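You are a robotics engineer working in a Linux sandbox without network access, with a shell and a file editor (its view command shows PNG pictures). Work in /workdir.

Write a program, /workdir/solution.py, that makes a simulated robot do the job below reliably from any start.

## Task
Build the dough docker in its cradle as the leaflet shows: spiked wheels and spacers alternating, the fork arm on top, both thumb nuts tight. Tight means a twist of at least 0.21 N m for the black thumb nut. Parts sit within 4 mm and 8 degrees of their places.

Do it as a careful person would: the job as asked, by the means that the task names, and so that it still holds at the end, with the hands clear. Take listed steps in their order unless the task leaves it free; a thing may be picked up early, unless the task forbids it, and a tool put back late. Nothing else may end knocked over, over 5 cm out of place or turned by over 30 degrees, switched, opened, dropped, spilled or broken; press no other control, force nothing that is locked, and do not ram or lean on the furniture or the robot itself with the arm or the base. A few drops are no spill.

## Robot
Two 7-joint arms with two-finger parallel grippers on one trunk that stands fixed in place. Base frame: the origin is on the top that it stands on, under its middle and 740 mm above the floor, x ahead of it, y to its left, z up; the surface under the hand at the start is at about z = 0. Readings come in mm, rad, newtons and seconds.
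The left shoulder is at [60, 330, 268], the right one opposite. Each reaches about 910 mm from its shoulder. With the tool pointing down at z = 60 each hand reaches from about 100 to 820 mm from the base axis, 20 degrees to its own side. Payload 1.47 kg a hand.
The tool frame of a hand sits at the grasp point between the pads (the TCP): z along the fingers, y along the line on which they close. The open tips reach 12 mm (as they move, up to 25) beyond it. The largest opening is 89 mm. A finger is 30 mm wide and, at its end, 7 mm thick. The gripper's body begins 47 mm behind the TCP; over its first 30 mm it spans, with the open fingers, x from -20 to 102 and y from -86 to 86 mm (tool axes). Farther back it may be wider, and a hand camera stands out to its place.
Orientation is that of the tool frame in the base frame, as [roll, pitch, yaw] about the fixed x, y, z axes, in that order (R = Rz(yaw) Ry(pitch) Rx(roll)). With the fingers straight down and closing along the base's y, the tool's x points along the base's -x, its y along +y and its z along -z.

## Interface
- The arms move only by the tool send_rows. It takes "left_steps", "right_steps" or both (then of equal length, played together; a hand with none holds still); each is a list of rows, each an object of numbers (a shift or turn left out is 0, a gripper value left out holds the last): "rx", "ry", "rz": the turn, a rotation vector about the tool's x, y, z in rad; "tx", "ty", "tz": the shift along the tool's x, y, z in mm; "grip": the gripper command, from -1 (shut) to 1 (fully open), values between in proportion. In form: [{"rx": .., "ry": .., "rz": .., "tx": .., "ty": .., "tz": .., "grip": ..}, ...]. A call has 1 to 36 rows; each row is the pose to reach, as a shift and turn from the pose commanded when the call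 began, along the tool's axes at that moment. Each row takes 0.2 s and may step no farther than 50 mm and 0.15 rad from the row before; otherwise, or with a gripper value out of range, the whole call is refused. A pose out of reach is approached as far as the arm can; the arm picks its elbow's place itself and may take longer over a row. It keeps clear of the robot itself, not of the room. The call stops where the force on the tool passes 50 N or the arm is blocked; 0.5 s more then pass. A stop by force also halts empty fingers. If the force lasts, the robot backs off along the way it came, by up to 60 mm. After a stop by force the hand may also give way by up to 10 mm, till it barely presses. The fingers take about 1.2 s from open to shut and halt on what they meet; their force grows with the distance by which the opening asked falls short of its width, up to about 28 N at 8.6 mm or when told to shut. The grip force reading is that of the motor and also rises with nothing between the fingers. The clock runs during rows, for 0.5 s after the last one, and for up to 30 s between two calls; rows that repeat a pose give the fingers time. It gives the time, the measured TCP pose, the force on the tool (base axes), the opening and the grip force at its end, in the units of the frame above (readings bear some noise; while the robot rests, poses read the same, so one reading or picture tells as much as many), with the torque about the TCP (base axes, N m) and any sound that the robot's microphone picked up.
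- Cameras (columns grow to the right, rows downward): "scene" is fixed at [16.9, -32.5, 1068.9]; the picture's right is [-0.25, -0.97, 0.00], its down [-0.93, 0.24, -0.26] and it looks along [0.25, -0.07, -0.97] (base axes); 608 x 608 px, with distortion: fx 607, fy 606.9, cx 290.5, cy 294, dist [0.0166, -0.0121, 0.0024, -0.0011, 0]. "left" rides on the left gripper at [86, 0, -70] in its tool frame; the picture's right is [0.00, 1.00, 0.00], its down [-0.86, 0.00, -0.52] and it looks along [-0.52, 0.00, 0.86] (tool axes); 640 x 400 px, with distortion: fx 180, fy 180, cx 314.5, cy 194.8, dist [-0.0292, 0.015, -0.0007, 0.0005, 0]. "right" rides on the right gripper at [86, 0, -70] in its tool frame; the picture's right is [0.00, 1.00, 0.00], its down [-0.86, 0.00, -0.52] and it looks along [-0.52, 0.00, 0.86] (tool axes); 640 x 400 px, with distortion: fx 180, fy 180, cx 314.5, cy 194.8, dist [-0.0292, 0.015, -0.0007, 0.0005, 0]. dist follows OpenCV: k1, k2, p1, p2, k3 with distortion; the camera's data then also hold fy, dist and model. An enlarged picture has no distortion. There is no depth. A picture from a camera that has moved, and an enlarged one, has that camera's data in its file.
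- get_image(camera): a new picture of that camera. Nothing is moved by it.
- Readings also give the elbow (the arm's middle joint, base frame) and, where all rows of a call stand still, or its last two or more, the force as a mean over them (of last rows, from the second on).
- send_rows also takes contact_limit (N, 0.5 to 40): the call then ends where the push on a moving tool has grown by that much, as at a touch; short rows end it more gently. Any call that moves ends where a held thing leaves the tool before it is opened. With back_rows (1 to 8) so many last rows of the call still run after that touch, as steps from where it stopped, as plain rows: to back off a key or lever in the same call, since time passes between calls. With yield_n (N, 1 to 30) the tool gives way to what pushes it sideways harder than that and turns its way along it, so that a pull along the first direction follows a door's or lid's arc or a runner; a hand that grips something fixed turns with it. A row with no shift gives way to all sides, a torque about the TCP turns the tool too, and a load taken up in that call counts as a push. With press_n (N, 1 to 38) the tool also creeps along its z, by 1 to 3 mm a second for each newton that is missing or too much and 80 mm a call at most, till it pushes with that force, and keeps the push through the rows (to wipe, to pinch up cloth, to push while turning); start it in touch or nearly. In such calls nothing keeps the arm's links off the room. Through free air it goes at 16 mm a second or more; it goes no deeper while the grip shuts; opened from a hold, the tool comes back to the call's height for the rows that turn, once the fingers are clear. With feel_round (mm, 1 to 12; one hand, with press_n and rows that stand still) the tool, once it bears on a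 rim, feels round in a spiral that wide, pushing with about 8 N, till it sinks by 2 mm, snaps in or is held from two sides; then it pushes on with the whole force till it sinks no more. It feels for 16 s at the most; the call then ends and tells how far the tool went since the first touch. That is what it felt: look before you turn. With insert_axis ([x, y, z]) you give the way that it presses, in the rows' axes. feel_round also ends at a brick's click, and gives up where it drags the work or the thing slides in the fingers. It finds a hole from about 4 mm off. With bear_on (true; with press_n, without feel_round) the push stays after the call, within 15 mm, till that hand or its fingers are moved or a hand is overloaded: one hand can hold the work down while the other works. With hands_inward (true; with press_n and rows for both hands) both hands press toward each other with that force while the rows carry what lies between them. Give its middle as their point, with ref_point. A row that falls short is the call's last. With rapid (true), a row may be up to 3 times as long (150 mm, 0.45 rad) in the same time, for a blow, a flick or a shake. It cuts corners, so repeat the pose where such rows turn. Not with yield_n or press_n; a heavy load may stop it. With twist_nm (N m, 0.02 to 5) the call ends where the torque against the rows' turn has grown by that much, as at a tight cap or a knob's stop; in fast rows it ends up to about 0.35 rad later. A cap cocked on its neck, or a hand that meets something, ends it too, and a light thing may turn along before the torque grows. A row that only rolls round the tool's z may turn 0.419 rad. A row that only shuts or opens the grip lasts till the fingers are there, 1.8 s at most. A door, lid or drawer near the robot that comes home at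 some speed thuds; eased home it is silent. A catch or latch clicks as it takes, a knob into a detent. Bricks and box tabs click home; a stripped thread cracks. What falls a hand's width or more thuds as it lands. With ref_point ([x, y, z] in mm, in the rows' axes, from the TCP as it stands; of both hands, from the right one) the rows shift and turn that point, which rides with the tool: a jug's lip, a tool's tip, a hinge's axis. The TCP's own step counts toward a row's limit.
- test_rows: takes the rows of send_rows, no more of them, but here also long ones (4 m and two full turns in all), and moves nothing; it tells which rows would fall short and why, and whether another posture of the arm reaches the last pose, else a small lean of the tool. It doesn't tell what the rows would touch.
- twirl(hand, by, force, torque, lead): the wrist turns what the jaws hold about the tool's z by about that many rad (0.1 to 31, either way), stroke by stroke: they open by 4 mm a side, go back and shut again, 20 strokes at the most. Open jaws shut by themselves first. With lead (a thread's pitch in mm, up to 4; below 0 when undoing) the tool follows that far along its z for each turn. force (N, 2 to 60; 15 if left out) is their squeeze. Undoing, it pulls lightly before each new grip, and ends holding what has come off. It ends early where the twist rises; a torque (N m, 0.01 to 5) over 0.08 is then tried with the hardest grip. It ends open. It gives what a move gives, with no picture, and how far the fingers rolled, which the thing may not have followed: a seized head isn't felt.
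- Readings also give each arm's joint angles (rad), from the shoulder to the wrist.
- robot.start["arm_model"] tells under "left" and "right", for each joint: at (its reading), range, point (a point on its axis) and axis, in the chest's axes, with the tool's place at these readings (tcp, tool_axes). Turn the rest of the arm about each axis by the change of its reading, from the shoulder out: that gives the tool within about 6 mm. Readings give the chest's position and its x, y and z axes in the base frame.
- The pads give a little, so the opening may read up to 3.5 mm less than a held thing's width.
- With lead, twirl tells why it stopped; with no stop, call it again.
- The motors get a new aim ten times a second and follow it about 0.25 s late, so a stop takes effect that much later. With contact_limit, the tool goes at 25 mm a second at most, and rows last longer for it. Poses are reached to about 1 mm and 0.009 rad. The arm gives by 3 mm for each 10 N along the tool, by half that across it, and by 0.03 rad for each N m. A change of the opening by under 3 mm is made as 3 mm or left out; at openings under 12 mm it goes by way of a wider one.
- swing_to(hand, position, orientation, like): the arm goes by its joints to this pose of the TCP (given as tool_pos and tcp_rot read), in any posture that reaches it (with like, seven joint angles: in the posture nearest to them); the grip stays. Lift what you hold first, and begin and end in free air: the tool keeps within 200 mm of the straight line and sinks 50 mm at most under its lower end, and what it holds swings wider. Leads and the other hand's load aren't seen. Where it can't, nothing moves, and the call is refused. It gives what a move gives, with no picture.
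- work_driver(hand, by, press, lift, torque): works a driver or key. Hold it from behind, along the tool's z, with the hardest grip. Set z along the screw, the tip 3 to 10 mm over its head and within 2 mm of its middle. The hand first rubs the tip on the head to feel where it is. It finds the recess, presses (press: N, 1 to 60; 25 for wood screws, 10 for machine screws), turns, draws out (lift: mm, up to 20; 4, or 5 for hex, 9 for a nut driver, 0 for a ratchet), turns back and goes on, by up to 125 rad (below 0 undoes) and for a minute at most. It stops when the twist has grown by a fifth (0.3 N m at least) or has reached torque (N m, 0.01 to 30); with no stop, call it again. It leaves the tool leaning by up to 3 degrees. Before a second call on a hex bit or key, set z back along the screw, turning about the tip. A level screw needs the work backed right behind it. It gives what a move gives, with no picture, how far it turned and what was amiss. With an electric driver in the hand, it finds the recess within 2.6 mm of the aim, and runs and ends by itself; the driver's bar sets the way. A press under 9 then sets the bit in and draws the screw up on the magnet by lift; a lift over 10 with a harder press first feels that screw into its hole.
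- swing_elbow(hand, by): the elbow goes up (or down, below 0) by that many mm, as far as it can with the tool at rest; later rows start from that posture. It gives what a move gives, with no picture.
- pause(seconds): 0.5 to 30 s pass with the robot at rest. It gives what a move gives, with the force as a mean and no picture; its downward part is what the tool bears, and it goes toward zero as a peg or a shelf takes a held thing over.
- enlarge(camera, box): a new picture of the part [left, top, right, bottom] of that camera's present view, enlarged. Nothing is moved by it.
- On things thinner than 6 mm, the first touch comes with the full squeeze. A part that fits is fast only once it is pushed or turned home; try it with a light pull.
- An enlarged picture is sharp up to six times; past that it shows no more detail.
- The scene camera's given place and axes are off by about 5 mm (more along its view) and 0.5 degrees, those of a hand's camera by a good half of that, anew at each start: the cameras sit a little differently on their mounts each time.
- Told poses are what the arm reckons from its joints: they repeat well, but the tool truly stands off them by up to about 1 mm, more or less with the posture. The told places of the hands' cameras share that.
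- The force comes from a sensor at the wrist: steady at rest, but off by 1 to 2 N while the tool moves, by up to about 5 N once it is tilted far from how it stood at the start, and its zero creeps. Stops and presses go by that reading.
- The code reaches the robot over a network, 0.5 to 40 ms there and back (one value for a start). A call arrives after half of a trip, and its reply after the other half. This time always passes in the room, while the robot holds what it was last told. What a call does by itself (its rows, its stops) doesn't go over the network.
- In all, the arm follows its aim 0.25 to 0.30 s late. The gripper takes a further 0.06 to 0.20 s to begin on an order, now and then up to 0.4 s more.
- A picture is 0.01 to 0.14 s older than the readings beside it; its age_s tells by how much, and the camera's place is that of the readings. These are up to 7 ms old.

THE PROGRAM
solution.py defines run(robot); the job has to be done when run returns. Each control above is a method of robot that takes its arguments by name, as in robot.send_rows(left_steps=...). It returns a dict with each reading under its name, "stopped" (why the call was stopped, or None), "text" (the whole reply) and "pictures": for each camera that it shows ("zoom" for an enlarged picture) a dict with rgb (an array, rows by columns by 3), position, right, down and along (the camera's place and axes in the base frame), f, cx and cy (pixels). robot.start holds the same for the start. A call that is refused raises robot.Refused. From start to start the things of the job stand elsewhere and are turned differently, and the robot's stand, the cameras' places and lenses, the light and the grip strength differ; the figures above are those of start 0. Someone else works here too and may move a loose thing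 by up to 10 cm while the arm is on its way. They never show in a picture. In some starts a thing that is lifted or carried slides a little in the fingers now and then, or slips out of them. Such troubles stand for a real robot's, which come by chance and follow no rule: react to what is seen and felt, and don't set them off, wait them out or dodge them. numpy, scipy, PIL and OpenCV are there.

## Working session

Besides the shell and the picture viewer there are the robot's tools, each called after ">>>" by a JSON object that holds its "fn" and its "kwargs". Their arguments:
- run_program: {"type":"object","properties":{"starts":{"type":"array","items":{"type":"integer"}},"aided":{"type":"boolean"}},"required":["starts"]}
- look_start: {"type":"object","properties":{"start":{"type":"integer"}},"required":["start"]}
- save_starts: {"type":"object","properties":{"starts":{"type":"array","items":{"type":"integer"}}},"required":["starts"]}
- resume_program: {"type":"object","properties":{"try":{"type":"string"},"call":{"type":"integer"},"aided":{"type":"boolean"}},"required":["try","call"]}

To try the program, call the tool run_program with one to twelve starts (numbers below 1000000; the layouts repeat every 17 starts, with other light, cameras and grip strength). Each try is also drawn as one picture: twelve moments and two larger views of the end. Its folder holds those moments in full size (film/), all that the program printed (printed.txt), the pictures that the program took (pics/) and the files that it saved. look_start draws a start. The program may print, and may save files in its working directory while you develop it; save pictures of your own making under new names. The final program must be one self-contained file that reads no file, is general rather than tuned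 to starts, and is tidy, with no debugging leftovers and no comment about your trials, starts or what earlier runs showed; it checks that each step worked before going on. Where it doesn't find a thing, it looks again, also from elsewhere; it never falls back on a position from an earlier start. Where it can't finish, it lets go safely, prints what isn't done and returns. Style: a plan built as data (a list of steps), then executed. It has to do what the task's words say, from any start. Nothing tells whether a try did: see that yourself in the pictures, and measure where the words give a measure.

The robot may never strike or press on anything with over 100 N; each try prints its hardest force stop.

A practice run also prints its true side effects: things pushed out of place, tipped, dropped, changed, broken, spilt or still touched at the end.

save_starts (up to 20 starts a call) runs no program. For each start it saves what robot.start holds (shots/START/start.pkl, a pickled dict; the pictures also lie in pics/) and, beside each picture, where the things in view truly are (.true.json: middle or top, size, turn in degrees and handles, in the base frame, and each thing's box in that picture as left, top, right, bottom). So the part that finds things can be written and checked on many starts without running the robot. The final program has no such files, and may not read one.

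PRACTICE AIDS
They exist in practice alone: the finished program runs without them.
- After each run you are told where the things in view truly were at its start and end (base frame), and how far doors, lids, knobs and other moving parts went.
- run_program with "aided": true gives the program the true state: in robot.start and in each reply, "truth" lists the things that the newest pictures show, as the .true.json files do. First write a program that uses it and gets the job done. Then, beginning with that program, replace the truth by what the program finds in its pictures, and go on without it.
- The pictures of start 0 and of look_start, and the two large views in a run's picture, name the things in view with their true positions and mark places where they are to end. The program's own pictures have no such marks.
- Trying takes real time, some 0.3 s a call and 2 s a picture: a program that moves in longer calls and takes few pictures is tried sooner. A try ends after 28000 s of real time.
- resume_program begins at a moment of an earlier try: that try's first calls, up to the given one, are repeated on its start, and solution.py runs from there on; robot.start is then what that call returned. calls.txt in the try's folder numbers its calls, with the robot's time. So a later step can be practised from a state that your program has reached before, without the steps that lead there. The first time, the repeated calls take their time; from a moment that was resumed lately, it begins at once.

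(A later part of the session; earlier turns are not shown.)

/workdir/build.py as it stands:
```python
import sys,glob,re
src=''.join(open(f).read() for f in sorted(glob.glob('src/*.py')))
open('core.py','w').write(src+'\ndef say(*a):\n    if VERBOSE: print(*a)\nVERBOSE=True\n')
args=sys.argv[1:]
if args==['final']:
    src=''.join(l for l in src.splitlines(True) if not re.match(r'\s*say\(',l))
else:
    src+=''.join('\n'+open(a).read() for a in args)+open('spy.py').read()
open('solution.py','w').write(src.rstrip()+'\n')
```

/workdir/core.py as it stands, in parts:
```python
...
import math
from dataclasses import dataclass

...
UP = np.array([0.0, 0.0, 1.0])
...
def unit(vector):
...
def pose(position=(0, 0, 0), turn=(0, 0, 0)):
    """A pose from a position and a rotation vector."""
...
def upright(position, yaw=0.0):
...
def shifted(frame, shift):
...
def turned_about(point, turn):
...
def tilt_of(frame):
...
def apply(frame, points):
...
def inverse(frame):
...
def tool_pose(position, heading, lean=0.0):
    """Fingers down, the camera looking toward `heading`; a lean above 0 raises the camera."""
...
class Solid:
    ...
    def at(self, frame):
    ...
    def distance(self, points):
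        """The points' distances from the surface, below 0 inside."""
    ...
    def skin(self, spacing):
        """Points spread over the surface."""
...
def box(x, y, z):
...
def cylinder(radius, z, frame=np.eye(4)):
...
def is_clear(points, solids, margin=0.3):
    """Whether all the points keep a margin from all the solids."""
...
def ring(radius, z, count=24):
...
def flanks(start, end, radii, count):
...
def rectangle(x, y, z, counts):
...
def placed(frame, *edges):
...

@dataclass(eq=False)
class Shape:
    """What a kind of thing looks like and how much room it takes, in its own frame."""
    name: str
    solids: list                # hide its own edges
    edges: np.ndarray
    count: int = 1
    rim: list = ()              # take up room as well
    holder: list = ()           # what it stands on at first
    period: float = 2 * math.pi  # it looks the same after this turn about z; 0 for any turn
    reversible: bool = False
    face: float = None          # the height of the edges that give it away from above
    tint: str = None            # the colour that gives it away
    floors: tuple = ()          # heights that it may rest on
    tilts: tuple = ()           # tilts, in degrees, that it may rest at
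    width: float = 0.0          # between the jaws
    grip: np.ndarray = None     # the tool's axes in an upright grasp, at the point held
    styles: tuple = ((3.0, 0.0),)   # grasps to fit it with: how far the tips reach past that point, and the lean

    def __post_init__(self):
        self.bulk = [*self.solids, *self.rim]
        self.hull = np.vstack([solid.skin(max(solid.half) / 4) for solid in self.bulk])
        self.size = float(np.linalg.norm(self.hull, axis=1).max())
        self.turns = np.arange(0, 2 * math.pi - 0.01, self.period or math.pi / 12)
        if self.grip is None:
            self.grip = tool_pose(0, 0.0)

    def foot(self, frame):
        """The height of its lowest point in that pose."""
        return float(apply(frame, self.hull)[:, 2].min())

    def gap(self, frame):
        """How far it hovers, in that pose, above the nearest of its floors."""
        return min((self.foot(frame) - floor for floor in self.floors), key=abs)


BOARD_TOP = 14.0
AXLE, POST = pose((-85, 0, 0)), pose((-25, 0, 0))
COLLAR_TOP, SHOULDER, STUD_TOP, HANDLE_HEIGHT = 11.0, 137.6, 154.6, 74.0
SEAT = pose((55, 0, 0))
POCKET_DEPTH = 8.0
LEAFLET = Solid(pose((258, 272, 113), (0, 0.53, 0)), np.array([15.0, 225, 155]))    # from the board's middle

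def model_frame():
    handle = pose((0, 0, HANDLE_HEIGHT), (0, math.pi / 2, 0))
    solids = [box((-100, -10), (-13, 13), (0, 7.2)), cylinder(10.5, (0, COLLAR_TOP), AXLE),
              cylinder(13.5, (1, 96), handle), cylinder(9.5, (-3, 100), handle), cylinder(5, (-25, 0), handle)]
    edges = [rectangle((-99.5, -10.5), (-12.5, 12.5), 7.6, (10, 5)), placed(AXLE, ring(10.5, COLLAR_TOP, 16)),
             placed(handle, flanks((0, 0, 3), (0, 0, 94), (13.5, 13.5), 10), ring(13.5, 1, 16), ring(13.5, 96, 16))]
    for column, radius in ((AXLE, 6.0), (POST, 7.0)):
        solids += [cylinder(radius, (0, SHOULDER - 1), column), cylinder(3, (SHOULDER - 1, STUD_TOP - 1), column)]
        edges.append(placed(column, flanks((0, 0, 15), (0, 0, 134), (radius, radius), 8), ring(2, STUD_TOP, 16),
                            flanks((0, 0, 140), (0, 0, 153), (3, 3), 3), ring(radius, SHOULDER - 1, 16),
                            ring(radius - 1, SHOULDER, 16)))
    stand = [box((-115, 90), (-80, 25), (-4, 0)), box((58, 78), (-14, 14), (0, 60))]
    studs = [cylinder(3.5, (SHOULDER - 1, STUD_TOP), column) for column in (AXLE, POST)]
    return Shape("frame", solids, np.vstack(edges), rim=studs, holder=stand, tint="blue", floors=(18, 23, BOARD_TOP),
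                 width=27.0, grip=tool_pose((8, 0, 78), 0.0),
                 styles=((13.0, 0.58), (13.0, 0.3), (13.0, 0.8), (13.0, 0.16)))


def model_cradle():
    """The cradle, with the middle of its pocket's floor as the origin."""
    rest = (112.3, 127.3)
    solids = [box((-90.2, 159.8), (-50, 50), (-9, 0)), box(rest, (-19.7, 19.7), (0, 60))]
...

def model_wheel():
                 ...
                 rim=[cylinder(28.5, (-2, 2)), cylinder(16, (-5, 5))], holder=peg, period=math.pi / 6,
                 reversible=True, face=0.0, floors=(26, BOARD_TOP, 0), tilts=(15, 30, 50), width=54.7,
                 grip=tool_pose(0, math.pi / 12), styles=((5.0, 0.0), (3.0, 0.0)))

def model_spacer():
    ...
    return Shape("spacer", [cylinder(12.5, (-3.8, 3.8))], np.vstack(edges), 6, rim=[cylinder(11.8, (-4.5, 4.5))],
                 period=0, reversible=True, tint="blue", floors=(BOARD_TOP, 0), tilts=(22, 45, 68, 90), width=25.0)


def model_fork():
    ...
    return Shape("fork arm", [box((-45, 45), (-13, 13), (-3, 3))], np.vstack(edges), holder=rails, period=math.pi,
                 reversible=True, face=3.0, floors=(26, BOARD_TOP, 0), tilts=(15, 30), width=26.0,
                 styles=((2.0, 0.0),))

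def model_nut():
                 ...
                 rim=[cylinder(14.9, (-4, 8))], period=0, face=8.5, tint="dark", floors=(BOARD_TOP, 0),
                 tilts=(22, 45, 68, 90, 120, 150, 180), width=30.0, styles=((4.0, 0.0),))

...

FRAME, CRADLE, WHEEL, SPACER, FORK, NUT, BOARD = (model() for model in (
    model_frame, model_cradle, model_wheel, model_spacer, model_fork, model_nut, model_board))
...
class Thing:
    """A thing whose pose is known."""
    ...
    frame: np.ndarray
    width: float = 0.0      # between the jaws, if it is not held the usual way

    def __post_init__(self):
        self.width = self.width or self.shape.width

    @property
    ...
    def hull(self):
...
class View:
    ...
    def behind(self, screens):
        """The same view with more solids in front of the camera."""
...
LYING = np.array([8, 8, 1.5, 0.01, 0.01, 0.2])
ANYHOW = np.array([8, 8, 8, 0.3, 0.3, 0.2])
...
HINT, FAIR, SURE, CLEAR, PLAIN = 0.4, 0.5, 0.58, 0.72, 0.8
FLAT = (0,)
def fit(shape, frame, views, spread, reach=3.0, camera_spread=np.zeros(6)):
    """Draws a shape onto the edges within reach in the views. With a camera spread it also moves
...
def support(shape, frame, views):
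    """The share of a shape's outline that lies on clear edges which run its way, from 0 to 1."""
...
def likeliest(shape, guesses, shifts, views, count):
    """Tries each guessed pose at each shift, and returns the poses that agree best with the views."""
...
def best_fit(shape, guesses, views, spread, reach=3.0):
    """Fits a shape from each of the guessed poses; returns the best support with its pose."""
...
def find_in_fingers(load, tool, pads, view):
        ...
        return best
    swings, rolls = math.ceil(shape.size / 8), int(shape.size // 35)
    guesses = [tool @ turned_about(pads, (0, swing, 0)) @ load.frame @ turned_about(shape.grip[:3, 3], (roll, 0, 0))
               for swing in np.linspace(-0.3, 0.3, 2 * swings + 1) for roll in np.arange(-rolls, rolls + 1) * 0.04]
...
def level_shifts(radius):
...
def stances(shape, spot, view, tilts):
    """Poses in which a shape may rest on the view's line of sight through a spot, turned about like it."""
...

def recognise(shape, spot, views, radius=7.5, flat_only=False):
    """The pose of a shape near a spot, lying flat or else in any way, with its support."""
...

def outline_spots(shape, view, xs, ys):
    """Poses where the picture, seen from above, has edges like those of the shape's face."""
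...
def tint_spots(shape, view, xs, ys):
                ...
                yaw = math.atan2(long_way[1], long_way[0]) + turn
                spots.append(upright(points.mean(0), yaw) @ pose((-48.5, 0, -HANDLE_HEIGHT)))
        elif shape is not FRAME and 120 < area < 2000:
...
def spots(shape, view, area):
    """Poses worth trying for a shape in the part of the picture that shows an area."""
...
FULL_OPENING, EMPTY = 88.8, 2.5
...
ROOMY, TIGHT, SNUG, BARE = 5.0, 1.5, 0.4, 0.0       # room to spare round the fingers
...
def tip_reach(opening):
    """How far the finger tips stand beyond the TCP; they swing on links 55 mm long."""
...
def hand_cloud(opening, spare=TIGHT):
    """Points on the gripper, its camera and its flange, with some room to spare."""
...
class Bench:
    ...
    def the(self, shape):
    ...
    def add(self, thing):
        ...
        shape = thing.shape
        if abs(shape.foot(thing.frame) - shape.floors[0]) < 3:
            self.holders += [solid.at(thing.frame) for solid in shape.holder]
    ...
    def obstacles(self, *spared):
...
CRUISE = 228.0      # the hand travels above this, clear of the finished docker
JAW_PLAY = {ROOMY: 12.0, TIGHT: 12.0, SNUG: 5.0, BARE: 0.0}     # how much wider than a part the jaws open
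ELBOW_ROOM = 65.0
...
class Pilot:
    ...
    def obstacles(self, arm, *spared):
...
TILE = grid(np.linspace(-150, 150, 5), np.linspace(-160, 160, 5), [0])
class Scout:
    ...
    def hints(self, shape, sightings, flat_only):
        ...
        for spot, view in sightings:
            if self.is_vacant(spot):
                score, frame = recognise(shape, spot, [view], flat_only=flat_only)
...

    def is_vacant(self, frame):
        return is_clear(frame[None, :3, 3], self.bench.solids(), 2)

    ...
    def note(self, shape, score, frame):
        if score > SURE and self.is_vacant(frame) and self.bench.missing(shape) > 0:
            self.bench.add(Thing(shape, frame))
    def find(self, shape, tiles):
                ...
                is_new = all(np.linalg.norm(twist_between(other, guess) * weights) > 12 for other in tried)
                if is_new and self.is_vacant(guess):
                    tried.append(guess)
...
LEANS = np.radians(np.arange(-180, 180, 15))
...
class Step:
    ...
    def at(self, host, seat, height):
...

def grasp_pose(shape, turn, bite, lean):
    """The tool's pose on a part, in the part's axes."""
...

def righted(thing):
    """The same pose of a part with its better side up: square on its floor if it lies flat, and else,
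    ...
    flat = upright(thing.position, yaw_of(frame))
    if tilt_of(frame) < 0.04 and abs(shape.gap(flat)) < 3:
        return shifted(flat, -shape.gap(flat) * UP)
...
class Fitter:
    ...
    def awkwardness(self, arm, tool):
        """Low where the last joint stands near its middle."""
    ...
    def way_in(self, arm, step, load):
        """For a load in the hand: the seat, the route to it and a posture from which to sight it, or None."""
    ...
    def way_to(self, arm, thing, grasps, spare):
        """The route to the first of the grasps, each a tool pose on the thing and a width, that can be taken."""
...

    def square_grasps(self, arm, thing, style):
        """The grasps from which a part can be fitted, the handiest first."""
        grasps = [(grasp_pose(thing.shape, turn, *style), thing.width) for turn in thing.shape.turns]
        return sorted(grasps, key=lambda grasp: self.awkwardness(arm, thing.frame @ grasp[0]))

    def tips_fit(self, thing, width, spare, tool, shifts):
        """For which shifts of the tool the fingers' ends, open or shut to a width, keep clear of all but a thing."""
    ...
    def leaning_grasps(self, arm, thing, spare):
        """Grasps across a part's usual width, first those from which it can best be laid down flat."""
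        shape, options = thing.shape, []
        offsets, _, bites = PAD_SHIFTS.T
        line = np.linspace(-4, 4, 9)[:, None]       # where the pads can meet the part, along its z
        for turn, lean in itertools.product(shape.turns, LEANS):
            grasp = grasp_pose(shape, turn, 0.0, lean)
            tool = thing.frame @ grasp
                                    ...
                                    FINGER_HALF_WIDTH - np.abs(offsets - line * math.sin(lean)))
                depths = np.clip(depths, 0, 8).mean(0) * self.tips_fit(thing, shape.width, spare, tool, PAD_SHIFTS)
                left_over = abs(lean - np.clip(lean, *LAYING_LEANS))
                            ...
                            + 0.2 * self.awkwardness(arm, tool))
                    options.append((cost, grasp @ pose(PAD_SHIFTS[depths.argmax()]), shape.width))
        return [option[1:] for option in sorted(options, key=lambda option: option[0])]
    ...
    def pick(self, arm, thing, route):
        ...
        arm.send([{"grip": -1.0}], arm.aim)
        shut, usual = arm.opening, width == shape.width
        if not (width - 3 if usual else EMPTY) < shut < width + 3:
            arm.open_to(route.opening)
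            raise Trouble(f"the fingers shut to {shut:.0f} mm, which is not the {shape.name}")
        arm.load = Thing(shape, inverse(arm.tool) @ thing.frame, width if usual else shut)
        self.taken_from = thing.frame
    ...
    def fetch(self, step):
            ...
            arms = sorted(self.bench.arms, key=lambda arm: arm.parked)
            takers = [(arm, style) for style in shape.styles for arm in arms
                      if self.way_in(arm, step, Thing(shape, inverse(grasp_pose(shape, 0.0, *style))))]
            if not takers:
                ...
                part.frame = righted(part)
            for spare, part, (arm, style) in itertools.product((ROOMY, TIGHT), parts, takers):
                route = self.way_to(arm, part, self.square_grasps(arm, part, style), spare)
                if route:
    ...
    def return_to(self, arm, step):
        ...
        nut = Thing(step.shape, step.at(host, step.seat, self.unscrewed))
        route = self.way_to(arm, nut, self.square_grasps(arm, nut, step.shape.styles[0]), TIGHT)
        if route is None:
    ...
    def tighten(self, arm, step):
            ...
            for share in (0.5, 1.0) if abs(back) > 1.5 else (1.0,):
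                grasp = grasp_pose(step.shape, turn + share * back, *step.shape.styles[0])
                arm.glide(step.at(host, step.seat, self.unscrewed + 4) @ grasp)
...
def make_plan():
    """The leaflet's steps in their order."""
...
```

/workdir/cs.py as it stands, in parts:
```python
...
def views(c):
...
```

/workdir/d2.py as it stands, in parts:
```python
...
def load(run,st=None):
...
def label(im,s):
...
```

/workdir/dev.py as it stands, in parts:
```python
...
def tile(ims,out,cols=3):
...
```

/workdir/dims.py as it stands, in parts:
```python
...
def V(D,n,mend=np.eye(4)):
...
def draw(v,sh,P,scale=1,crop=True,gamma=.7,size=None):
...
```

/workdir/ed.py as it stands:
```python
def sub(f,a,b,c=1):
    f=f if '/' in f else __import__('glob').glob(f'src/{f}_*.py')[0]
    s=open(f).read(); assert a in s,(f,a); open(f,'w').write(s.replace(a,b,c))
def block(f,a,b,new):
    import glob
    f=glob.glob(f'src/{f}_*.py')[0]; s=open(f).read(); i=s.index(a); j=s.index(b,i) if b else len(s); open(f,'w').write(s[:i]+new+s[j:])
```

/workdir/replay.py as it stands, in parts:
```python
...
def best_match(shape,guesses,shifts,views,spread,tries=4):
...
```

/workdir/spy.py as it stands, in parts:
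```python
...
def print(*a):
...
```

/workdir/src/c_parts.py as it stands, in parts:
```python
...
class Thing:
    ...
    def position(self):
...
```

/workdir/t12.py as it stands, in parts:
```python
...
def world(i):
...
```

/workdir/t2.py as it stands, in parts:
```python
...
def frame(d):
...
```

View /workdir/runs/032_start56/film/05_383s.png

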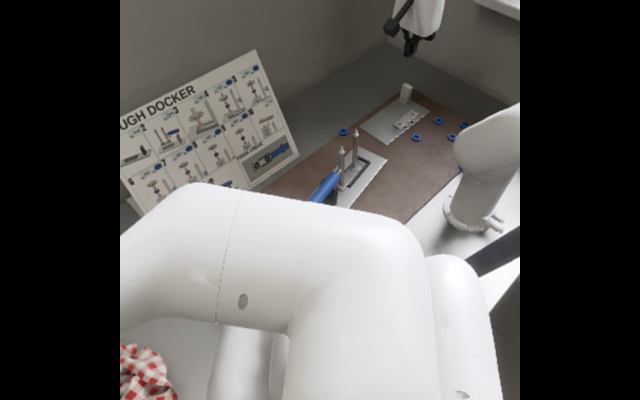

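```bash
cd /workdir && cat > t40.py <<'EOF'
from dims import *
D=load(32,56)
ims=[]
for n in (128,131,137,139,141,143,161,163,165):
    p=D['pics'].get(n)
    if p is None: continue
    ims.append(label(cv2.resize((255*(p['rgb']/255.)**.7).astype(np.uint8),(520,int(520*p['rgb'].shape[0]/p['rgb'].shape[1]))),n))
import dev,inspect; print(inspect.getsource(dev.tile))
tile(ims,3,'t40.png')
EOF
python3 build.py && python3 t40.py; grep -n "CALIB\|LEVEL\|BOARD\|EXAMINE" runs/032_start56/trace.txt | head -40
```

```text
def tile(ims,out,cols=3):
    w=max(i.shape[1] for i in ims);h=max(i.shape[0] for i in ims); rows=(len(ims)+cols-1)//cols
    M=np.zeros((h*rows,w*min(cols,len(ims)),3),np.uint8)
    for k,i in enumerate(ims):
        if i.ndim==2: i=np.dstack([i]*3)
        M[(k//cols)*h:(k//cols)*h+i.shape[0],(k%cols)*w:(k%cols)*w+i.shape[1]]=i
    Image.fromarray(M).save(out)

35:CALIBRATE left [0.9, 0.82] [ 332.89 -207.88   23.  ] tilt 0.16 [-0.49  1.25  0.75] [0.52 0.2  0.26]
49:CALIBRATE right [0.91, 0.84] [ 332.99 -207.67   23.  ] tilt 0.09 [1.93 0.55 1.25] [-0.35  0.09  0.15]
50:BOARD [ 304.01 -170.88   14.  ] -0.06787546729386398
56:EXAMINE frame 0.75 [ 419.52 -465.22   17.66] yaw -90.1 tilt 0.2
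62:EXAMINE spiked wheel 0.74 [404.39 107.73  30.71] yaw -0.0 tilt 0.3
67:EXAMINE spiked wheel 0.76 [404.53 196.    30.52] yaw -0.1 tilt 0.5
72:EXAMINE spiked wheel 0.78 [314.87  19.81  31.36] yaw -0.0 tilt 0.2
77:EXAMINE spiked wheel 0.76 [314.54 108.24  30.89] yaw -0.1 tilt 0.3
82:EXAMINE spiked wheel 0.79 [314.75 195.71  31.75] yaw 0.0 tilt 0.1
87:EXAMINE spiked wheel 0.77 [224.58  20.01  30.74] yaw -0.1 tilt 0.3
92:EXAMINE spiked wheel 0.76 [404.86  19.4   31.23] yaw -0.1 tilt 0.4
98:EXAMINE spacer 0.93 [ 299.55 -431.75   18.68] yaw -0.0 tilt 0.2
103:EXAMINE spacer 0.93 [ 296.52 -533.9    18.84] yaw 0.0 tilt 0.4
108:EXAMINE spacer 0.94 [ 459.76 -300.88   17.44] yaw 0.0 tilt 0.5
113:EXAMINE spacer 0.91 [ 229.6  -504.89   19.13] yaw -0.0 tilt 0.9
118:EXAMINE spacer 0.96 [ 146.69 -433.77   18.79] yaw -0.0 tilt 0.2
123:EXAMINE spacer 0.92 [ 233.54 -573.05   18.55] yaw -0.0 tilt 1.2
129:EXAMINE fork arm 0.93 [ 360.62 -459.96   29.21] yaw 90.0 tilt 0.2
136:EXAMINE thumb nut 0.77 [153.47 210.45  22.93] yaw -0.0 tilt 1.2
141:EXAMINE thumb nut 0.78 [202.54 175.69  22.66] yaw -0.0 tilt 0.5
142:LEVEL 0.0 [-0.   -0.34 -0.29 -0.48  0.36 -0.11  0.75 -0.26  0.23  0.18  0.34 -1.06  0.63  0.29  0.05  0.21 -0.07 -0.34]Traceback (most recent call last):
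  File "/workdir/t40.py", line 9, in <module>
    tile(ims,3,'t40.png')
    ~~~~^^^^^^^^^^^^^^^^^
  File "/workdir/dev.py", line 25, in tile
    w=max(i.shape[1] for i in ims);h=max(i.shape[0] for i in ims); rows=(len(ims)+cols-1)//cols
                                                                         ~~~~~~~~^~~~~
TypeError: unsupported operand type(s) for +: 'int' and 'str'
```

```bash
cd /workdir && sed -i "s/tile(ims,3,'t40.png')/tile(ims,'t40.png',3)/; /inspect/d" t40.py && python3 t40.py
```

```text
(no output)
```

View /workdir/t40.png

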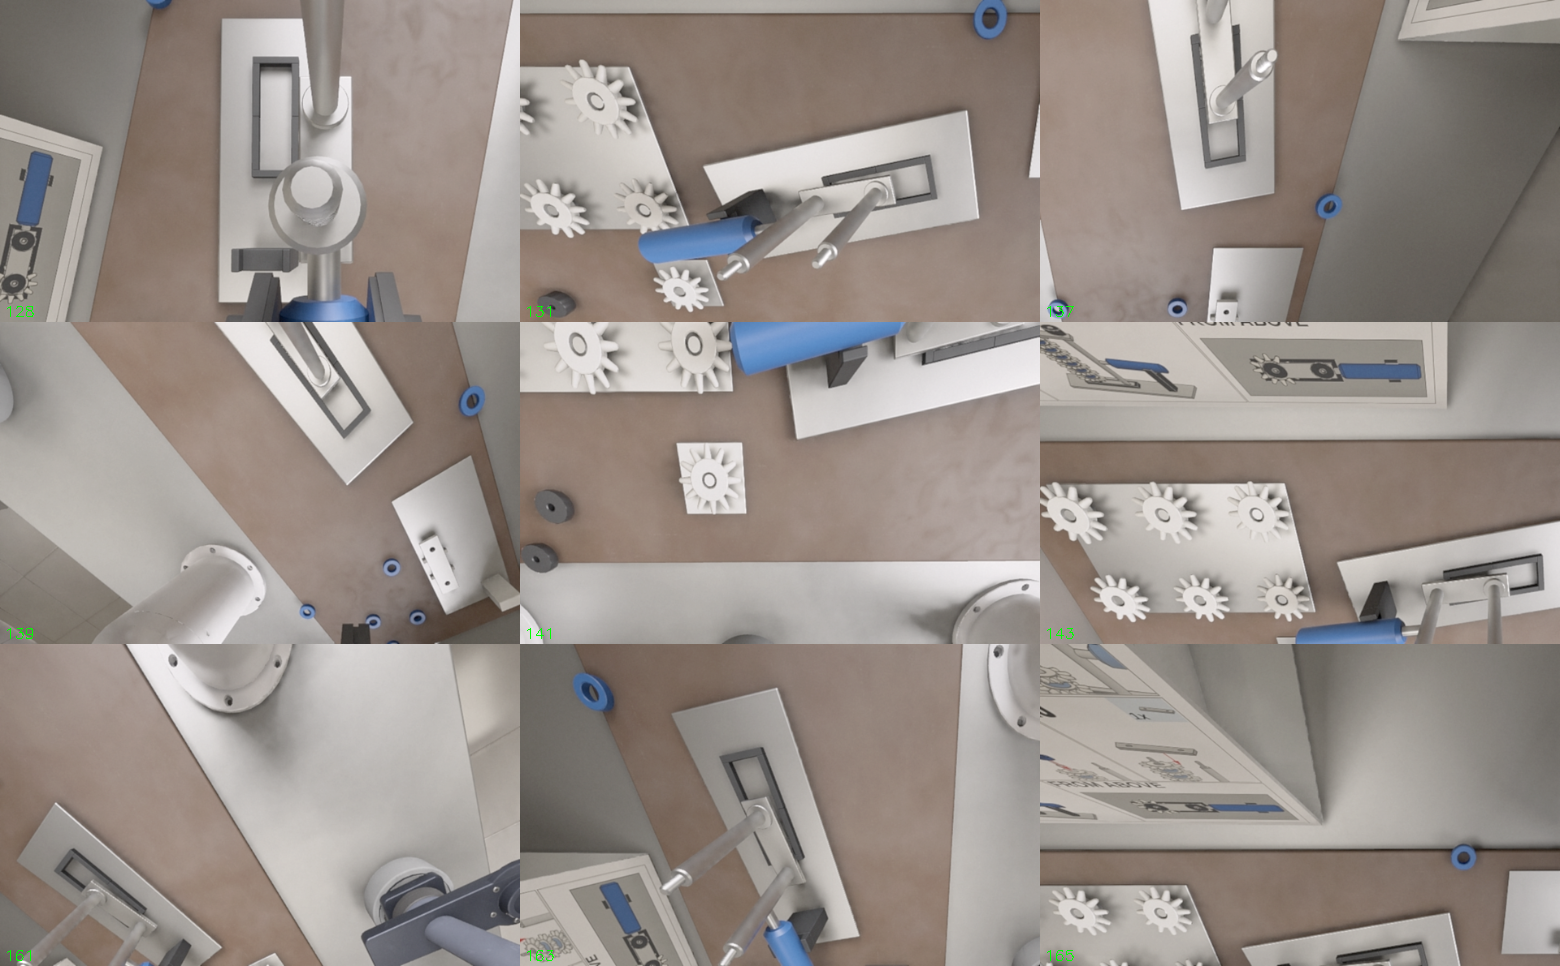

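```bash
cd /workdir && cp -r src src_v7 && cat > e_tmp.py <<'EOF'
from ed import *
block('c','@dataclass(eq=False)\nclass Shape','    def foot(',
'''@dataclass(eq=False)
class Grip:
    """A way to hold a part, in the part's axes."""
    width: float            # between the jaws
    bite: float             # how far the tips reach past the point held
    point: tuple = (0, 0, 0)
    heading: float = 0.0
    lean: float = 0.0

    def tool(self, turn=0.0):
        """The tool's pose, with the grip turned about the part's z."""
        return (upright(0, turn) @ tool_pose(self.point, self.heading, self.lean)
                @ pose((0, 0, self.bite - tip_reach(self.width))))


@dataclass(eq=False)
class Shape:
    """What a kind of thing looks like and how much room it takes, in its own frame."""
    name: str
    solids: list                # hide its own edges
    edges: np.ndarray
    count: int = 1
    rim: list = ()              # take up room as well
    holder: list = ()           # what it stands on at first
    period: float = 2 * math.pi  # it looks the same after this turn about z; 0 for any turn
    reversible: bool = False
    face: float = None          # the height of the edges that give it away from above
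    tint: str = None            # the colour that gives it away
    floors: tuple = ()          # heights that it may rest on
    tilts: tuple = ()           # tilts, in degrees, that it may rest at
    grips: list = ()            # from which it can be fitted, the best first

    def __post_init__(self):
        self.bulk = [*self.solids, *self.rim]
        self.hull = np.vstack([solid.skin(max(solid.half) / 4) for solid in self.bulk])
        self.size = float(np.linalg.norm(self.hull, axis=1).max())
        self.turns = np.arange(0, 2 * math.pi - 0.01, self.period or math.pi / 12)

''')
sub('c','''SEAT = pose((55, 0, 0))
''','''HANDLE_MIDDLE = pose((48.5, 0, HANDLE_HEIGHT), (0, math.pi / 2, 0))
SEAT = pose((55, 0, 0))
''')
block('c','def model_frame():','    for column, radius in',
'''def model_handle():
    edges = [flanks((0, 0, -45.5), (0, 0, 45.5), (13.5, 13.5), 10), ring(13.5, -47.5, 16), ring(13.5, 47.5, 16)]
    return Shape("handle", [cylinder(13.5, (-47.5, 47.5))], np.vstack(edges))


def model_frame():
    solids = [box((-100, -10), (-13, 13), (0, 7.2)), cylinder(10.5, (0, COLLAR_TOP), AXLE),
              HANDLE.solids[0].at(HANDLE_MIDDLE), cylinder(9.5, (-51.5, 51.5), HANDLE_MIDDLE),
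              cylinder(5, (-73.5, -48.5), HANDLE_MIDDLE)]
    edges = [rectangle((-99.5, -10.5), (-12.5, 12.5), 7.6, (10, 5)), placed(AXLE, ring(10.5, COLLAR_TOP, 16)),
             placed(HANDLE_MIDDLE, HANDLE.edges)]
''')
block('c','    return Shape("frame"','def model_cradle',
'''    by_handle = [Grip(27.0, 13.0, (8, 0, 78), lean=lean) for lean in (0.58, 0.3, 0.8, 0.16)]
    by_post = [Grip(14.0, bite, (-25, 0, 38), side * math.pi / 2, lean)      # for a frame that lies on its side
               for bite, lean in ((0.0, -0.8), (3.0, -1.0)) for side in (1, -1)]
    return Shape("frame", solids, np.vstack(edges), rim=studs, holder=stand, tint="blue", floors=(18, 23, BOARD_TOP),
                 grips=by_handle + by_post)


''')
sub('c','''tilts=(15, 30, 50), width=54.7,
                 grip=tool_pose(0, math.pi / 12), styles=((5.0, 0.0), (3.0, 0.0)))''','''tilts=(15, 30, 50),
                 grips=[Grip(54.7, bite, heading=math.pi / 12) for bite in (5.0, 3.0)])''')
sub('c','''tilts=(22, 45, 68, 90), width=25.0)''','''tilts=(22, 45, 68, 90),
                 grips=[Grip(25.0, 3.0)])''')
sub('c','''tilts=(15, 30), width=26.0,
                 styles=((2.0, 0.0),))''','''tilts=(15, 30), grips=[Grip(26.0, 2.0)])''')
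sub('c','''width=30.0, styles=((4.0, 0.0),))''','''grips=[Grip(30.0, 4.0)])''')
sub('c','''FRAME, CRADLE, WHEEL,''','''HANDLE = model_handle()
FRAME, CRADLE, WHEEL,''')
sub('c','''    width: float = 0.0      # between the jaws, if it is not held the usual way

    def __post_init__(self):
        self.width = self.width or self.shape.width
''','''    width: float = 0.0      # between the jaws, while it is held
''')
# finder
sub('e','''turned_about(shape.grip[:3, 3], (roll, 0, 0))''','''turned_about(pivot, (roll, 0, 0))''')
sub('e','''    swings, rolls = math.ceil(shape.size / 8), int(shape.size // 35)
''','''    swings, rolls, pivot = math.ceil(shape.size / 8), int(shape.size // 35), apply(inverse(load.frame), pads)
''')
block('e','def recognise(','def outline_spots',
'''def fallen_frame(spot, views):
    """The support and the pose of a frame that may lie in any way. Its handle is looked for along the first
    view's line of sight through the spot's, and the rest all round that handle."""
    seen = spot @ HANDLE_MIDDLE
    sight = unit(seen[:3, 3] - views[0].eye)
    normal = unit(np.cross(sight, seen[:3, 2]))
    guesses = [shifted(turned_about(seen[:3, 3], normal * pitch) @ seen, depth * sight)
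               for depth in np.arange(-36, 110, 18) for pitch in (0, -0.3, 0.3, -0.6, 0.6)]
    handle = best_fit(HANDLE, guesses, views, ANYHOW, 10.0)[1]
    rolled = [handle @ pose(turn=(flip, 0, 0)) @ upright(0, roll) @ inverse(HANDLE_MIDDLE)
              for flip in (0, math.pi) for roll in np.arange(0, 2 * math.pi, 0.04)]
    rough = [fit(FRAME, guess, views, ANYHOW, 8.0)[0] for guess in likeliest(FRAME, rolled, level_shifts(3), views, 12)]
    return best_fit(FRAME, rough, views, ANYHOW)


def recognise(shape, spot, views, radius=7.5, flat_only=False):
    """The pose of a shape near a spot, lying flat or else in any way, with its support."""
    shifts = level_shifts(radius)
    flat = best_match(shape, stances(shape, spot, views[0], FLAT), shifts, views, LYING * (1, 1, 3, 2, 2, 1))
    if flat[0] > PLAIN or flat_only or shape is CRADLE:
        return flat
    tilted = (fallen_frame(spot, views) if shape is FRAME
              else best_match(shape, stances(shape, spot, views[0], shape.tilts), shifts, views, ANYHOW, 6))
    return tilted if tilted[0] > flat[0] + 0.03 else flat


''')
sub('e','''upright(points.mean(0), yaw) @ pose((-48.5, 0, -HANDLE_HEIGHT)))''','''upright(points.mean(0), yaw) @ pose(-HANDLE_MIDDLE[:3, 3]))''')
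# bench, scout
sub('g','''        if abs(shape.foot(thing.frame) - shape.floors[0]) < 3:''','''        if thing.lies_flat and abs(shape.foot(thing.frame) - shape.floors[0]) < 3:''')
sub('g','{ROOMY: 12.0,','{ROOMY: 20.0,')
sub('h','''    def is_vacant(self, frame):
        return is_clear(frame[None, :3, 3], self.bench.solids(), 2)''','''    def is_vacant(self, shape, frame):
        return is_clear(apply(frame, [shape.hull.mean(0)]), self.bench.solids(), 2)''')
sub('h','self.is_vacant(spot)','self.is_vacant(shape, spot)'); sub('h','self.is_vacant(frame)','self.is_vacant(shape, frame)'); sub('h','self.is_vacant(guess)','self.is_vacant(shape, guess)')
# fitter
block('i','def grasp_pose(','def righted(','')
sub('i','if tilt_of(frame) < 0.04 and abs(shape.gap(flat)) < 3:','if tilt_of(frame) < min(0.04, 2 / shape.size) and abs(shape.gap(flat)) < 3:')
sub('i','''    def square_grasps(self, arm, thing, style):
        """The grasps from which a part can be fitted, the handiest first."""
        grasps = [(grasp_pose(thing.shape, turn, *style), thing.width) for turn in thing.shape.turns]
        return sorted(grasps, key=lambda grasp: self.awkwardness(arm, thing.frame @ grasp[0]))''',
'''    def square_grasps(self, arm, thing, grip):
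        """The ways to take a part in a grip from which it can be fitted, the handiest first."""
        grasps = [(grip.tool(turn), grip.width) for turn in thing.shape.turns]
        return sorted(grasps, key=lambda grasp: self.awkwardness(arm, thing.frame @ grasp[0]))''')
sub('i','''        shape, options = thing.shape, []
        offsets, _, bites''','''        grip, options = thing.shape.grips[0], []
        offsets, _, bites''')
sub('i','''itertools.product(shape.turns, LEANS):
            grasp = grasp_pose(shape, turn, 0.0, lean)''','''itertools.product(thing.shape.turns, LEANS):
            grasp = replace(grip, bite=0.0, lean=lean).tool(turn)''')
sub('i','self.tips_fit(thing, shape.width, spare','self.tips_fit(thing, grip.width, spare')
sub('i','PAD_SHIFTS[depths.argmax()]), shape.width))','PAD_SHIFTS[depths.argmax()]), grip.width))')
sub('a','import dataclass','import dataclass, replace')
sub('i','''        shut, usual = arm.opening, width == shape.width
        if not (width - 3 if usual else EMPTY) < shut < width + 3:
''','''        shut = arm.opening
        if abs(shut - width) > 3:
''')
sub('i','thing.frame, width if usual else shut)','thing.frame, width)')
sub('i','''            takers = [(arm, style) for style in shape.styles for arm in arms
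                      if self.way_in(arm, step, Thing(shape, inverse(grasp_pose(shape, 0.0, *style))))]''','''            takers = [(arm, grip) for grip in shape.grips for arm in arms
                      if self.way_in(arm, step, Thing(shape, inverse(grip.tool()), grip.width))]''')
sub('i','(arm, style) in itertools','(arm, grip) in itertools'); sub('i','self.square_grasps(arm, part, style)','self.square_grasps(arm, part, grip)')
sub('i','step.shape.styles[0]), TIGHT)','step.shape.grips[0]), TIGHT)')
sub('i','grasp_pose(step.shape, turn + share * back, *step.shape.styles[0])','step.shape.grips[0].tool(turn + share * back)')
EOF
python3 e_tmp.py && grep -n "grasp_pose\|styles\|shape.width\|\.grip\b" src/*.py; python3 build.py && cat t12.py cs.py replay.py
```

```text
# offline planning check with true poses
from d2 import *
import sys,time
class R:
    Refused=KeyError
    def __init__(s,st): s.start=st
names={'docker cradle':CRADLE,'docker frame':FRAME,'spiked wheel':WHEEL,'spacer':SPACER,'fork arm':FORK}
def world(i):
    st=start(i); r=R(st); rd=dict(st)
    bench=Bench(st,[Arm(r,rd,n) for n in ('right','left')]); pilot=Pilot(bench); f=Fitter(bench,pilot,None)
    bench.board=upright(F(i)*(1,1,0)+(-115,293,14)); pilot.choose_parking()
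    for t in truth(i):
        sh=names.get(t['name']) or (NUT if 'nut' in t['name'] else None)
        if sh is None: continue
        P=upright(t['centre'],math.radians(t.get('yaw') or 0))
        if sh is CRADLE: P=P@pose((-34.8,0,-32.5))
        if sh is FRAME: P=P@pose((0,0,-77.3))
        if t.get('tilt',0)>5: P=pose(t['centre'],(0,-math.radians(t['tilt']),0))
        bench.add(Thing(sh,P))
    return bench,pilot,f
if __name__=='__main__':
  for i in map(int,sys.argv[1:]) if sys.argv[1:] else range(17):
    t0=time.time(); bench,pilot,f=world(i); plan=make_plan(); out=[]
    print(i,'park',[round(a.parking[0],1) for a in bench.arms],'cradle',bench.the(CRADLE).position.round(),round(math.degrees(yaw_of(bench.the(CRADLE).frame))),{s.name:bench.missing(s) for s in KINDS if bench.missing(s)})
    for step in plan:
        sh=step.shape
        takers=[(a,st) for st in sh.styles for a in bench.arms if f.way_in(a,step,Thing(sh,inverse(grasp_pose(sh,0,*st))))]
        parts=bench.all_of(sh); s=''.join(sorted({a.name[0] for a,_ in takers})) or 'NONE'
        got=None
        for spare,part,(arm,st) in itertools.product((ROOMY,TIGHT),parts,takers):
            part.frame=righted(part)
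            if f.way_to(arm,part,f.square_grasps(arm,part,st),spare): got=part; s+=':'+arm.name[0].upper()+('' if spare==ROOMY else 't')+(str(st) if st!=sh.styles[0] else ''); break
        if not got and parts:
            got=parts[0]; a,h,g=next(((a,h,g) for g,sp in ((f.leaning_grasps,TIGHT),(f.leaning_grasps,SNUG)) for a in sorted(bench.arms,key=lambda a:level_distance(a.kinematics.shoulder,got.position)) for h in [f.way_to(a,got,g(a,got,sp),sp)] if h),(None,None,None)); s+=':'+(a.name[0]+g.__name__[0].upper()+'%.0f%s'%(math.degrees(math.asin(h.goal[2,0])),h.load.frame[:3,3].round(1))+('' if f.way_down(a,h.load,takers[0][0]) else 'NOLAY') if h else 'NOHOLD')
        if got: bench.things.remove(got)
        if sh is FRAME:
            c=bench.the(CRADLE); bench.things.remove(c); bench.things.append(Thing(FRAME,c.frame@SEAT)); bench.built.append(Thing(CRADLE,inverse(SEAT)))
        else: bench.built.append(Thing(sh,step.seat))
        out.append(s)
    print('   ',' | '.join(out),'%.0fs'%(time.time()-t0),flush=True)
from dims import *
SH={s.name:s for s in KINDS}
_D={}
def cases(run,st):
    if (run,st) not in _D:
        _D.clear(); _D[run,st]=pickle.load(open(f'runs/{run:03d}_start{st}/log.pkl','rb'))
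    C=pickle.load(open(f'runs/{run:03d}_start{st}/cases.pkl','rb'))
    for c in C: c['key']=(run,st); c['sh']=SH[c['shape']]
    return C
def views(c):
    D=_D[c['key']]; out=[]
    for v in c['views']:
        k=next(k for k in D['calls'] if k['n']==v['n']); p=dict(next(iter(k['reply']['pictures'].values()))); p['rgb']=cv2.imdecode(p['png'],1)
        w=View(p,screens=[Solid(*s) for s in v['screens']]); w.frame=v['frame']; w.n=v['n']; out.append(w)
    return out
import sys,pickle,re,cv2,numpy as np,types
run,st=int(sys.argv[1]),int(sys.argv[2]); d=f'runs/{run:03d}_start{st}'
D=pickle.load(open(d+'/log.pkl','rb'))
src=open(d+'/solution.py').read().split('# ======== development recorder')[0]
M=types.ModuleType('old'); sys.modules['old']=M; M.say=lambda *a:None; M.print=lambda *a:None
exec(compile(src,'old','exec'),M.__dict__)
class Done(BaseException): pass
class Rob:
    class Refused(Exception): pass
    start=D['start']; i=0
    def __getattr__(s,name):
        def call(**kw):
            if s.i>=len(D['calls']): raise Done
            c=D['calls'][s.i]
            if c['call']!=name or (name=='swing_to' and np.abs(np.subtract(kw['position'],c['args']['position'])).max()>.5):
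                if name=='swing_to': raise s.Refused('no way')
                print('diverged',c['n'],c['call'],name); raise Done
            s.i+=1; r=dict(c['reply']); r['pictures']={k:dict(p,rgb=cv2.imdecode(p['png'],1),n=c['n']) for k,p in r['pictures'].items()}
            return r
        return call
rob=Rob(); cases=[]
vi=M.View.__init__
def init(s,p,*a,**k): vi(s,p,*a,**k); s.n=p.get('n')
M.View.__init__=init
V=lambda v:dict(n=v.n,frame=v.frame.copy(),screens=[(s.frame,s.half,s.round) for s in v.screens])
ctx={}
bm=M.best_match
def best_match(shape,guesses,shifts,views,spread,tries=4):
    guesses=list(guesses); r=bm(shape,guesses,shifts,views,spread,tries)
    f=sys._getframe(1); who=f.f_code.co_name; up=f.f_back.f_code.co_name
    if who=='recognise': who,up=up,who
    if who in('sight','follow','check','examine'):
        L=f.f_locals; ex={}
        if who=='sight': ex=dict(tool=L['tool'],load=L['load'].frame.copy(),host=L['host'].frame.copy())
        if who=='check': ex=dict(seat=L['seat'],host=L['host'].frame.copy(),words=L['step'].words)
        cases.append(dict(who=who,up=up,n=rob.i,shape=shape.name,guess=guesses[len(guesses)//2 if who=='sight' else 0],views=[V(v) for v in views],score=r[0],frame=r[1],**ex))
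    return r
M.best_match=best_match
try: M.run(rob)
except Done: pass
pickle.dump(cases,open(d+'/cases.pkl','wb')); print(st,rob.i,len(D['calls']),len(cases))
```

```bash
cd /workdir && sed -i 's/for st in sh.styles for a in bench.arms if f.way_in(a,step,Thing(sh,inverse(grasp_pose(sh,0,\*st))))/for st in sh.grips for a in bench.arms if f.way_in(a,step,Thing(sh,inverse(st.tool()),st.width))/; s/(str(st) if st!=sh.styles\[0\] else/(str(sh.grips.index(st)) if st!=sh.grips[0] else/' t12.py && cat > t41.py <<'EOF'
from dims import *
import time
D=load(32,56); mend=pose((1.93,.55,1.25),np.radians((-.35,.09,.15)))
cr=Thing(CRADLE,upright((333,-207.7,23),math.radians(0)))
board=upright((304,-170.9,14))
ims=[]; best=[]
for n in (131,137,139,141,143,161,163):
    v=V(D,n,mend); v=v.behind([LEAFLET.at(board)])
    area=apply(upright((320,-140,14)),TILE*1.3)
    t0=time.time()
    R=[recognise(FRAME,s,[v]) for s in spots(FRAME,v,area)]
    for s,f in R: print(n,round(s,2),f[:3,3],np.degrees(Rotation.from_matrix(f[:3,:3]).as_euler('xyz')),'%.1fs'%(time.time()-t0))
    if R:
        s,f=max(R,key=lambda r:r[0]); ims.append(draw(v,FRAME,f,size=(520,400))); best.append((s,f))
f=max(best,key=lambda r:r[0])[1]
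vs=[V(D,n,mend) for n in (131,163)]
s,f=recognise(FRAME,f,vs,12); print(s,f[:3,3],np.degrees(Rotation.from_matrix(f[:3,:3]).as_euler('xyz')))
ims+=[draw(v,FRAME,f,size=(520,400)) for v in vs]
tile(ims,'t41.png',3)
# self collision of grips
for g in FRAME.grips:
    print(g.lean,g.heading,[round(min(s.distance(apply(g.tool(),hand_cloud(w,0.))).min() for i,s in enumerate(FRAME.bulk) if i not in ((7,) if g.width<20 else (2,))),1) for w in (g.width,g.width+12,g.width+20)], 'side',apply(g.tool(),hand_cloud(g.width,TIGHT))[:,1].min().round(1),apply(g.tool(),hand_cloud(g.width,TIGHT))[:,1].max().round(1),'low',apply(g.tool(),hand_cloud(g.width,TIGHT))[:,2].min().round(1))
EOF
python3 t41.py
```

```text
131 0.8 [ 318.09 -124.43   29.32] [  0.09   6.35 100.33] 6.2s
131 0.8 [ 318.09 -124.42   29.33] [  0.09   6.34 100.33] 6.2s
143 0.75 [ 319.26 -124.02   28.75] [ -1.44   6.89 100.38] 4.7s
143 0.75 [ 319.26 -124.02   28.75] [ -1.44   6.89 100.38] 4.7s
0.7301774378970727 [ 317.43 -123.1    27.4 ] [ -0.03   6.19 100.15]
0.58 0.0 [np.float64(4.0), np.float64(10.0), np.float64(14.0)] side -63.0 63.0 low 58.1
0.3 0.0 [np.float64(4.0), np.float64(10.0), np.float64(11.6)] side -63.0 63.0 low 60.7
0.8 0.0 [np.float64(4.0), np.float64(10.0), np.float64(12.7)] side -63.0 63.0 low 57.1
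0.16 0.0 [np.float64(4.0), np.float64(10.0), np.float64(11.8)] side -63.0 63.0 low 62.5
-0.8 1.5707963267948966 [np.float64(3.4), np.float64(2.5), np.float64(1.6)] side -197.0 11.5 low 19.8
-0.8 -1.5707963267948966 [np.float64(3.4), np.float64(2.5), np.float64(1.6)] side -11.5 197.0 low 19.8
-1.0 1.5707963267948966 [np.float64(7.9), np.float64(6.1), np.float64(2.7)] side -215.2 11.4 low -8.0
-1.0 -1.5707963267948966 [np.float64(7.9), np.float64(6.1), np.float64(2.7)] side -11.4 215.2 low -8.0
```

View /workdir/t41.png

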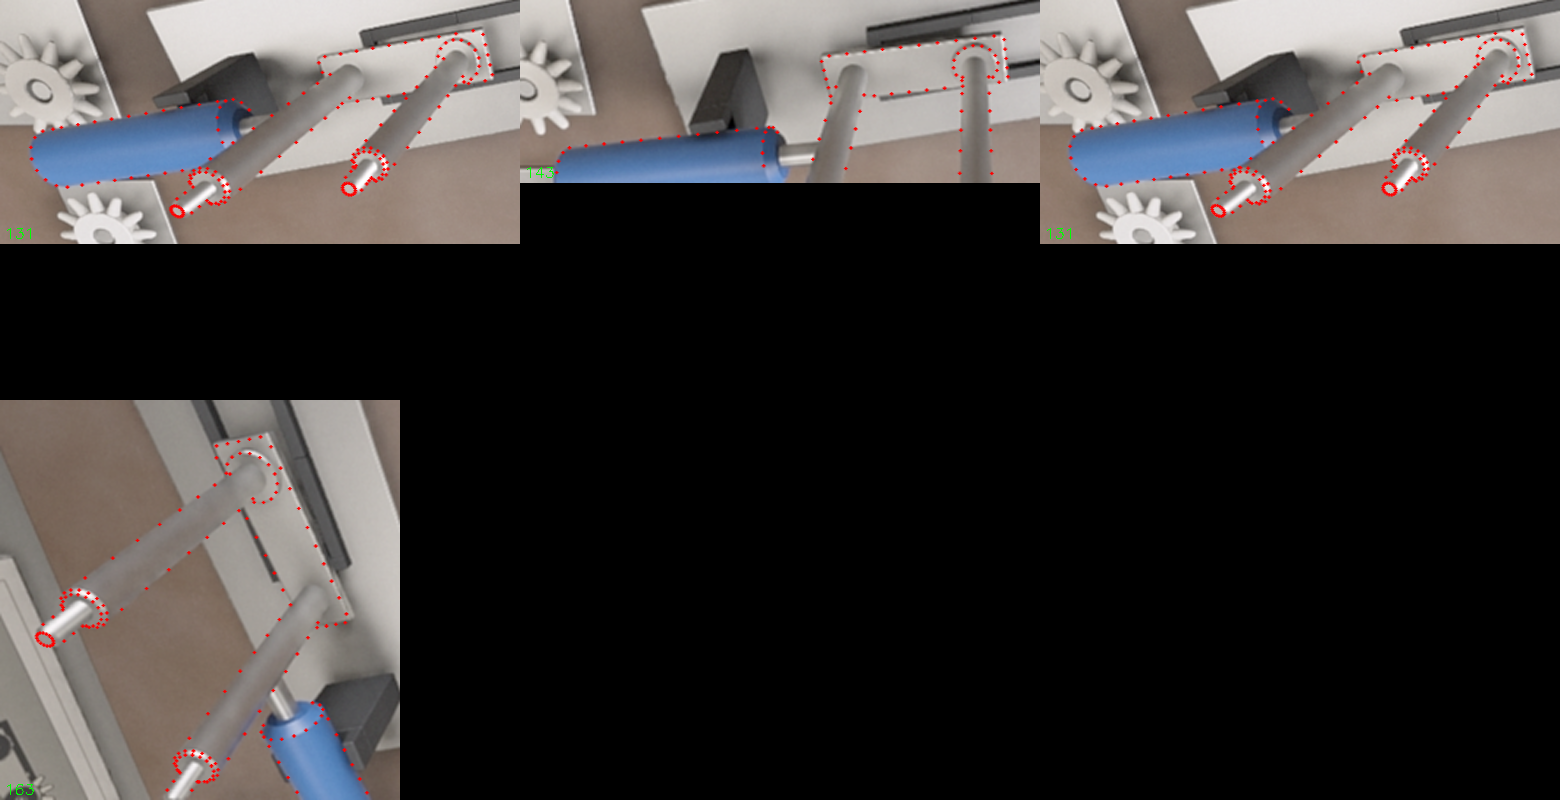

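```bash
cd /workdir && sed -i 's/(-25, 0, 38)/(-25, 0, 92)/' src/c_parts.py && python3 build.py && cat > t42.py <<'EOF'
from t12 import *
import sys
for g in FRAME.grips[4:]:
    print(g.lean,g.heading,[round(min(s.distance(apply(g.tool(),hand_cloud(w,0.))).min() for i,s in enumerate(FRAME.bulk) if i not in (7,)),1).item() for w in (g.width,g.width+12,g.width+20)])
def one(i):
    rng=np.random.default_rng(i)
    bench,pilot,f=world(i); step=make_plan()[0]; fr=bench.the(FRAME); home=fr.position.copy(); cr=bench.the(CRADLE)
    takers=[(a,g) for g in FRAME.grips for a in bench.arms if f.way_in(a,step,Thing(FRAME,inverse(g.tool()),g.width))]
    out=[]
    bench.things.remove(fr)
    for kind in ('side',)*8+('pitch',)*4:
        for _ in range(100):
            u=rng.random(); p=home*u+cr.position*(1-u)+rng.normal(0,40,3)
            R=upright(p*(1,1,0),rng.random()*7)@pose(turn=(rng.choice([-1,1])*math.pi/2,0,0) if kind=='side' else (0,.52,0))
            R=shifted(R,(14-FRAME.foot(R))*UP)
            if is_clear(apply(R,FRAME.hull)+UP,bench.obstacles()): break
        t=Thing(FRAME,R); bench.things.append(t)
        got=next(((a.name[0]+str(FRAME.grips.index(g))) for spare in (ROOMY,TIGHT) for a,g in takers if f.way_to(a,t,f.square_grasps(a,t,g),spare)),'--')
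        out.append(got); bench.things.remove(t)
    return '%d %s | %s'%(i,' '.join(a.name[0]+str(FRAME.grips.index(g)) for a,g in takers),' '.join(out))
from multiprocessing import Pool
for s in Pool(4).imap(one,range(17)): print(s,flush=True)
EOF
nproc; time OMP_NUM_THREADS=1 python3 t42.py
```

```text
2
-0.8 1.5707963267948966 [7.7, 3.9, 2.0]
-0.8 -1.5707963267948966 [7.7, 3.9, 2.0]
-1.0 1.5707963267948966 [1.7, 1.8, -2.0]
-1.0 -1.5707963267948966 [1.7, 1.8, -2.0]
0 r0 l0 r1 l1 r2 l2 r3 l3 r4 r5 l5 r6 r7 l7 | r7 -- r6 -- -- -- -- -- r4 r1 r1 r1
1 r0 l0 r1 l1 r2 l2 r3 l3 r4 l4 r6 l6 | -- -- -- -- -- -- -- -- r1 r3 r4 r1
2 r0 r1 l1 r3 l3 r4 l4 r5 r6 l6 r7 | -- r7 r7 r4 -- r6 -- r7 r1 r3 r1 r1
3 r0 l0 r1 l1 r2 l2 r3 l3 r4 r5 l5 r6 r7 l7 | -- -- -- -- r4 r5 -- r5 r3 r1 r1 r1
4 r0 r1 r2 r3 r5 l5 r7 l7 | r5 -- -- -- -- -- -- -- r5 r3 -- r1
5 r0 l0 r1 l1 r2 l2 r3 l3 r4 l4 r6 l6 | -- -- -- -- -- -- -- -- r4 -- r1 r1
6 r0 l0 r1 l1 r2 l2 r3 l3 r4 r6 | -- -- -- -- -- -- -- -- r1 -- r1 r3
7 r0 r1 r3 r5 l5 r7 l7 | r5 -- -- -- -- -- -- -- r5 r3 r1 r1
8 r0 r1 r2 r3 r5 l5 r7 | -- -- -- -- -- r7 -- -- r1 -- r5 r1
9 r0 l0 r1 l1 r2 l2 r3 l3 r4 l4 r5 l5 r6 l6 r7 l7 | r4 -- r5 -- -- -- -- -- r1 r1 r1 r1
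10 r0 l0 r1 l1 r2 l2 r3 l3 r4 l4 r6 l6 | -- -- -- -- -- -- -- -- r1 r1 r1 r1
11 r0 l0 r1 l1 r2 l2 r3 l3 r4 r5 l5 r6 r7 l7 | -- -- -- -- -- r5 r4 -- r1 r4 r1 r5
12 r1 l1 r3 l3 r4 l4 r5 r6 l6 r7 | -- -- r5 -- -- -- -- -- r5 r4 r1 r1
13 r0 l0 r1 l1 r3 l3 r4 l4 r6 l6 | -- -- -- -- -- -- -- -- r4 r1 r1 r4
14 r0 l0 r1 l1 r2 l2 r3 l3 r4 l4 r5 l5 r6 l6 | -- -- -- -- -- -- r5 -- r4 r1 r3 r5
15 r0 l0 r1 l1 r3 l3 r5 l5 r7 l7 | -- -- -- -- -- -- -- -- r1 r1 r1 r1
16 r0 r1 r2 r3 r4 r5 l5 r6 r7 l7 | -- -- -- -- -- -- r5 r4 r1 r1 r3 r3
real	0m32.288s
user	1m1.858s
sys	0m0.164s
```

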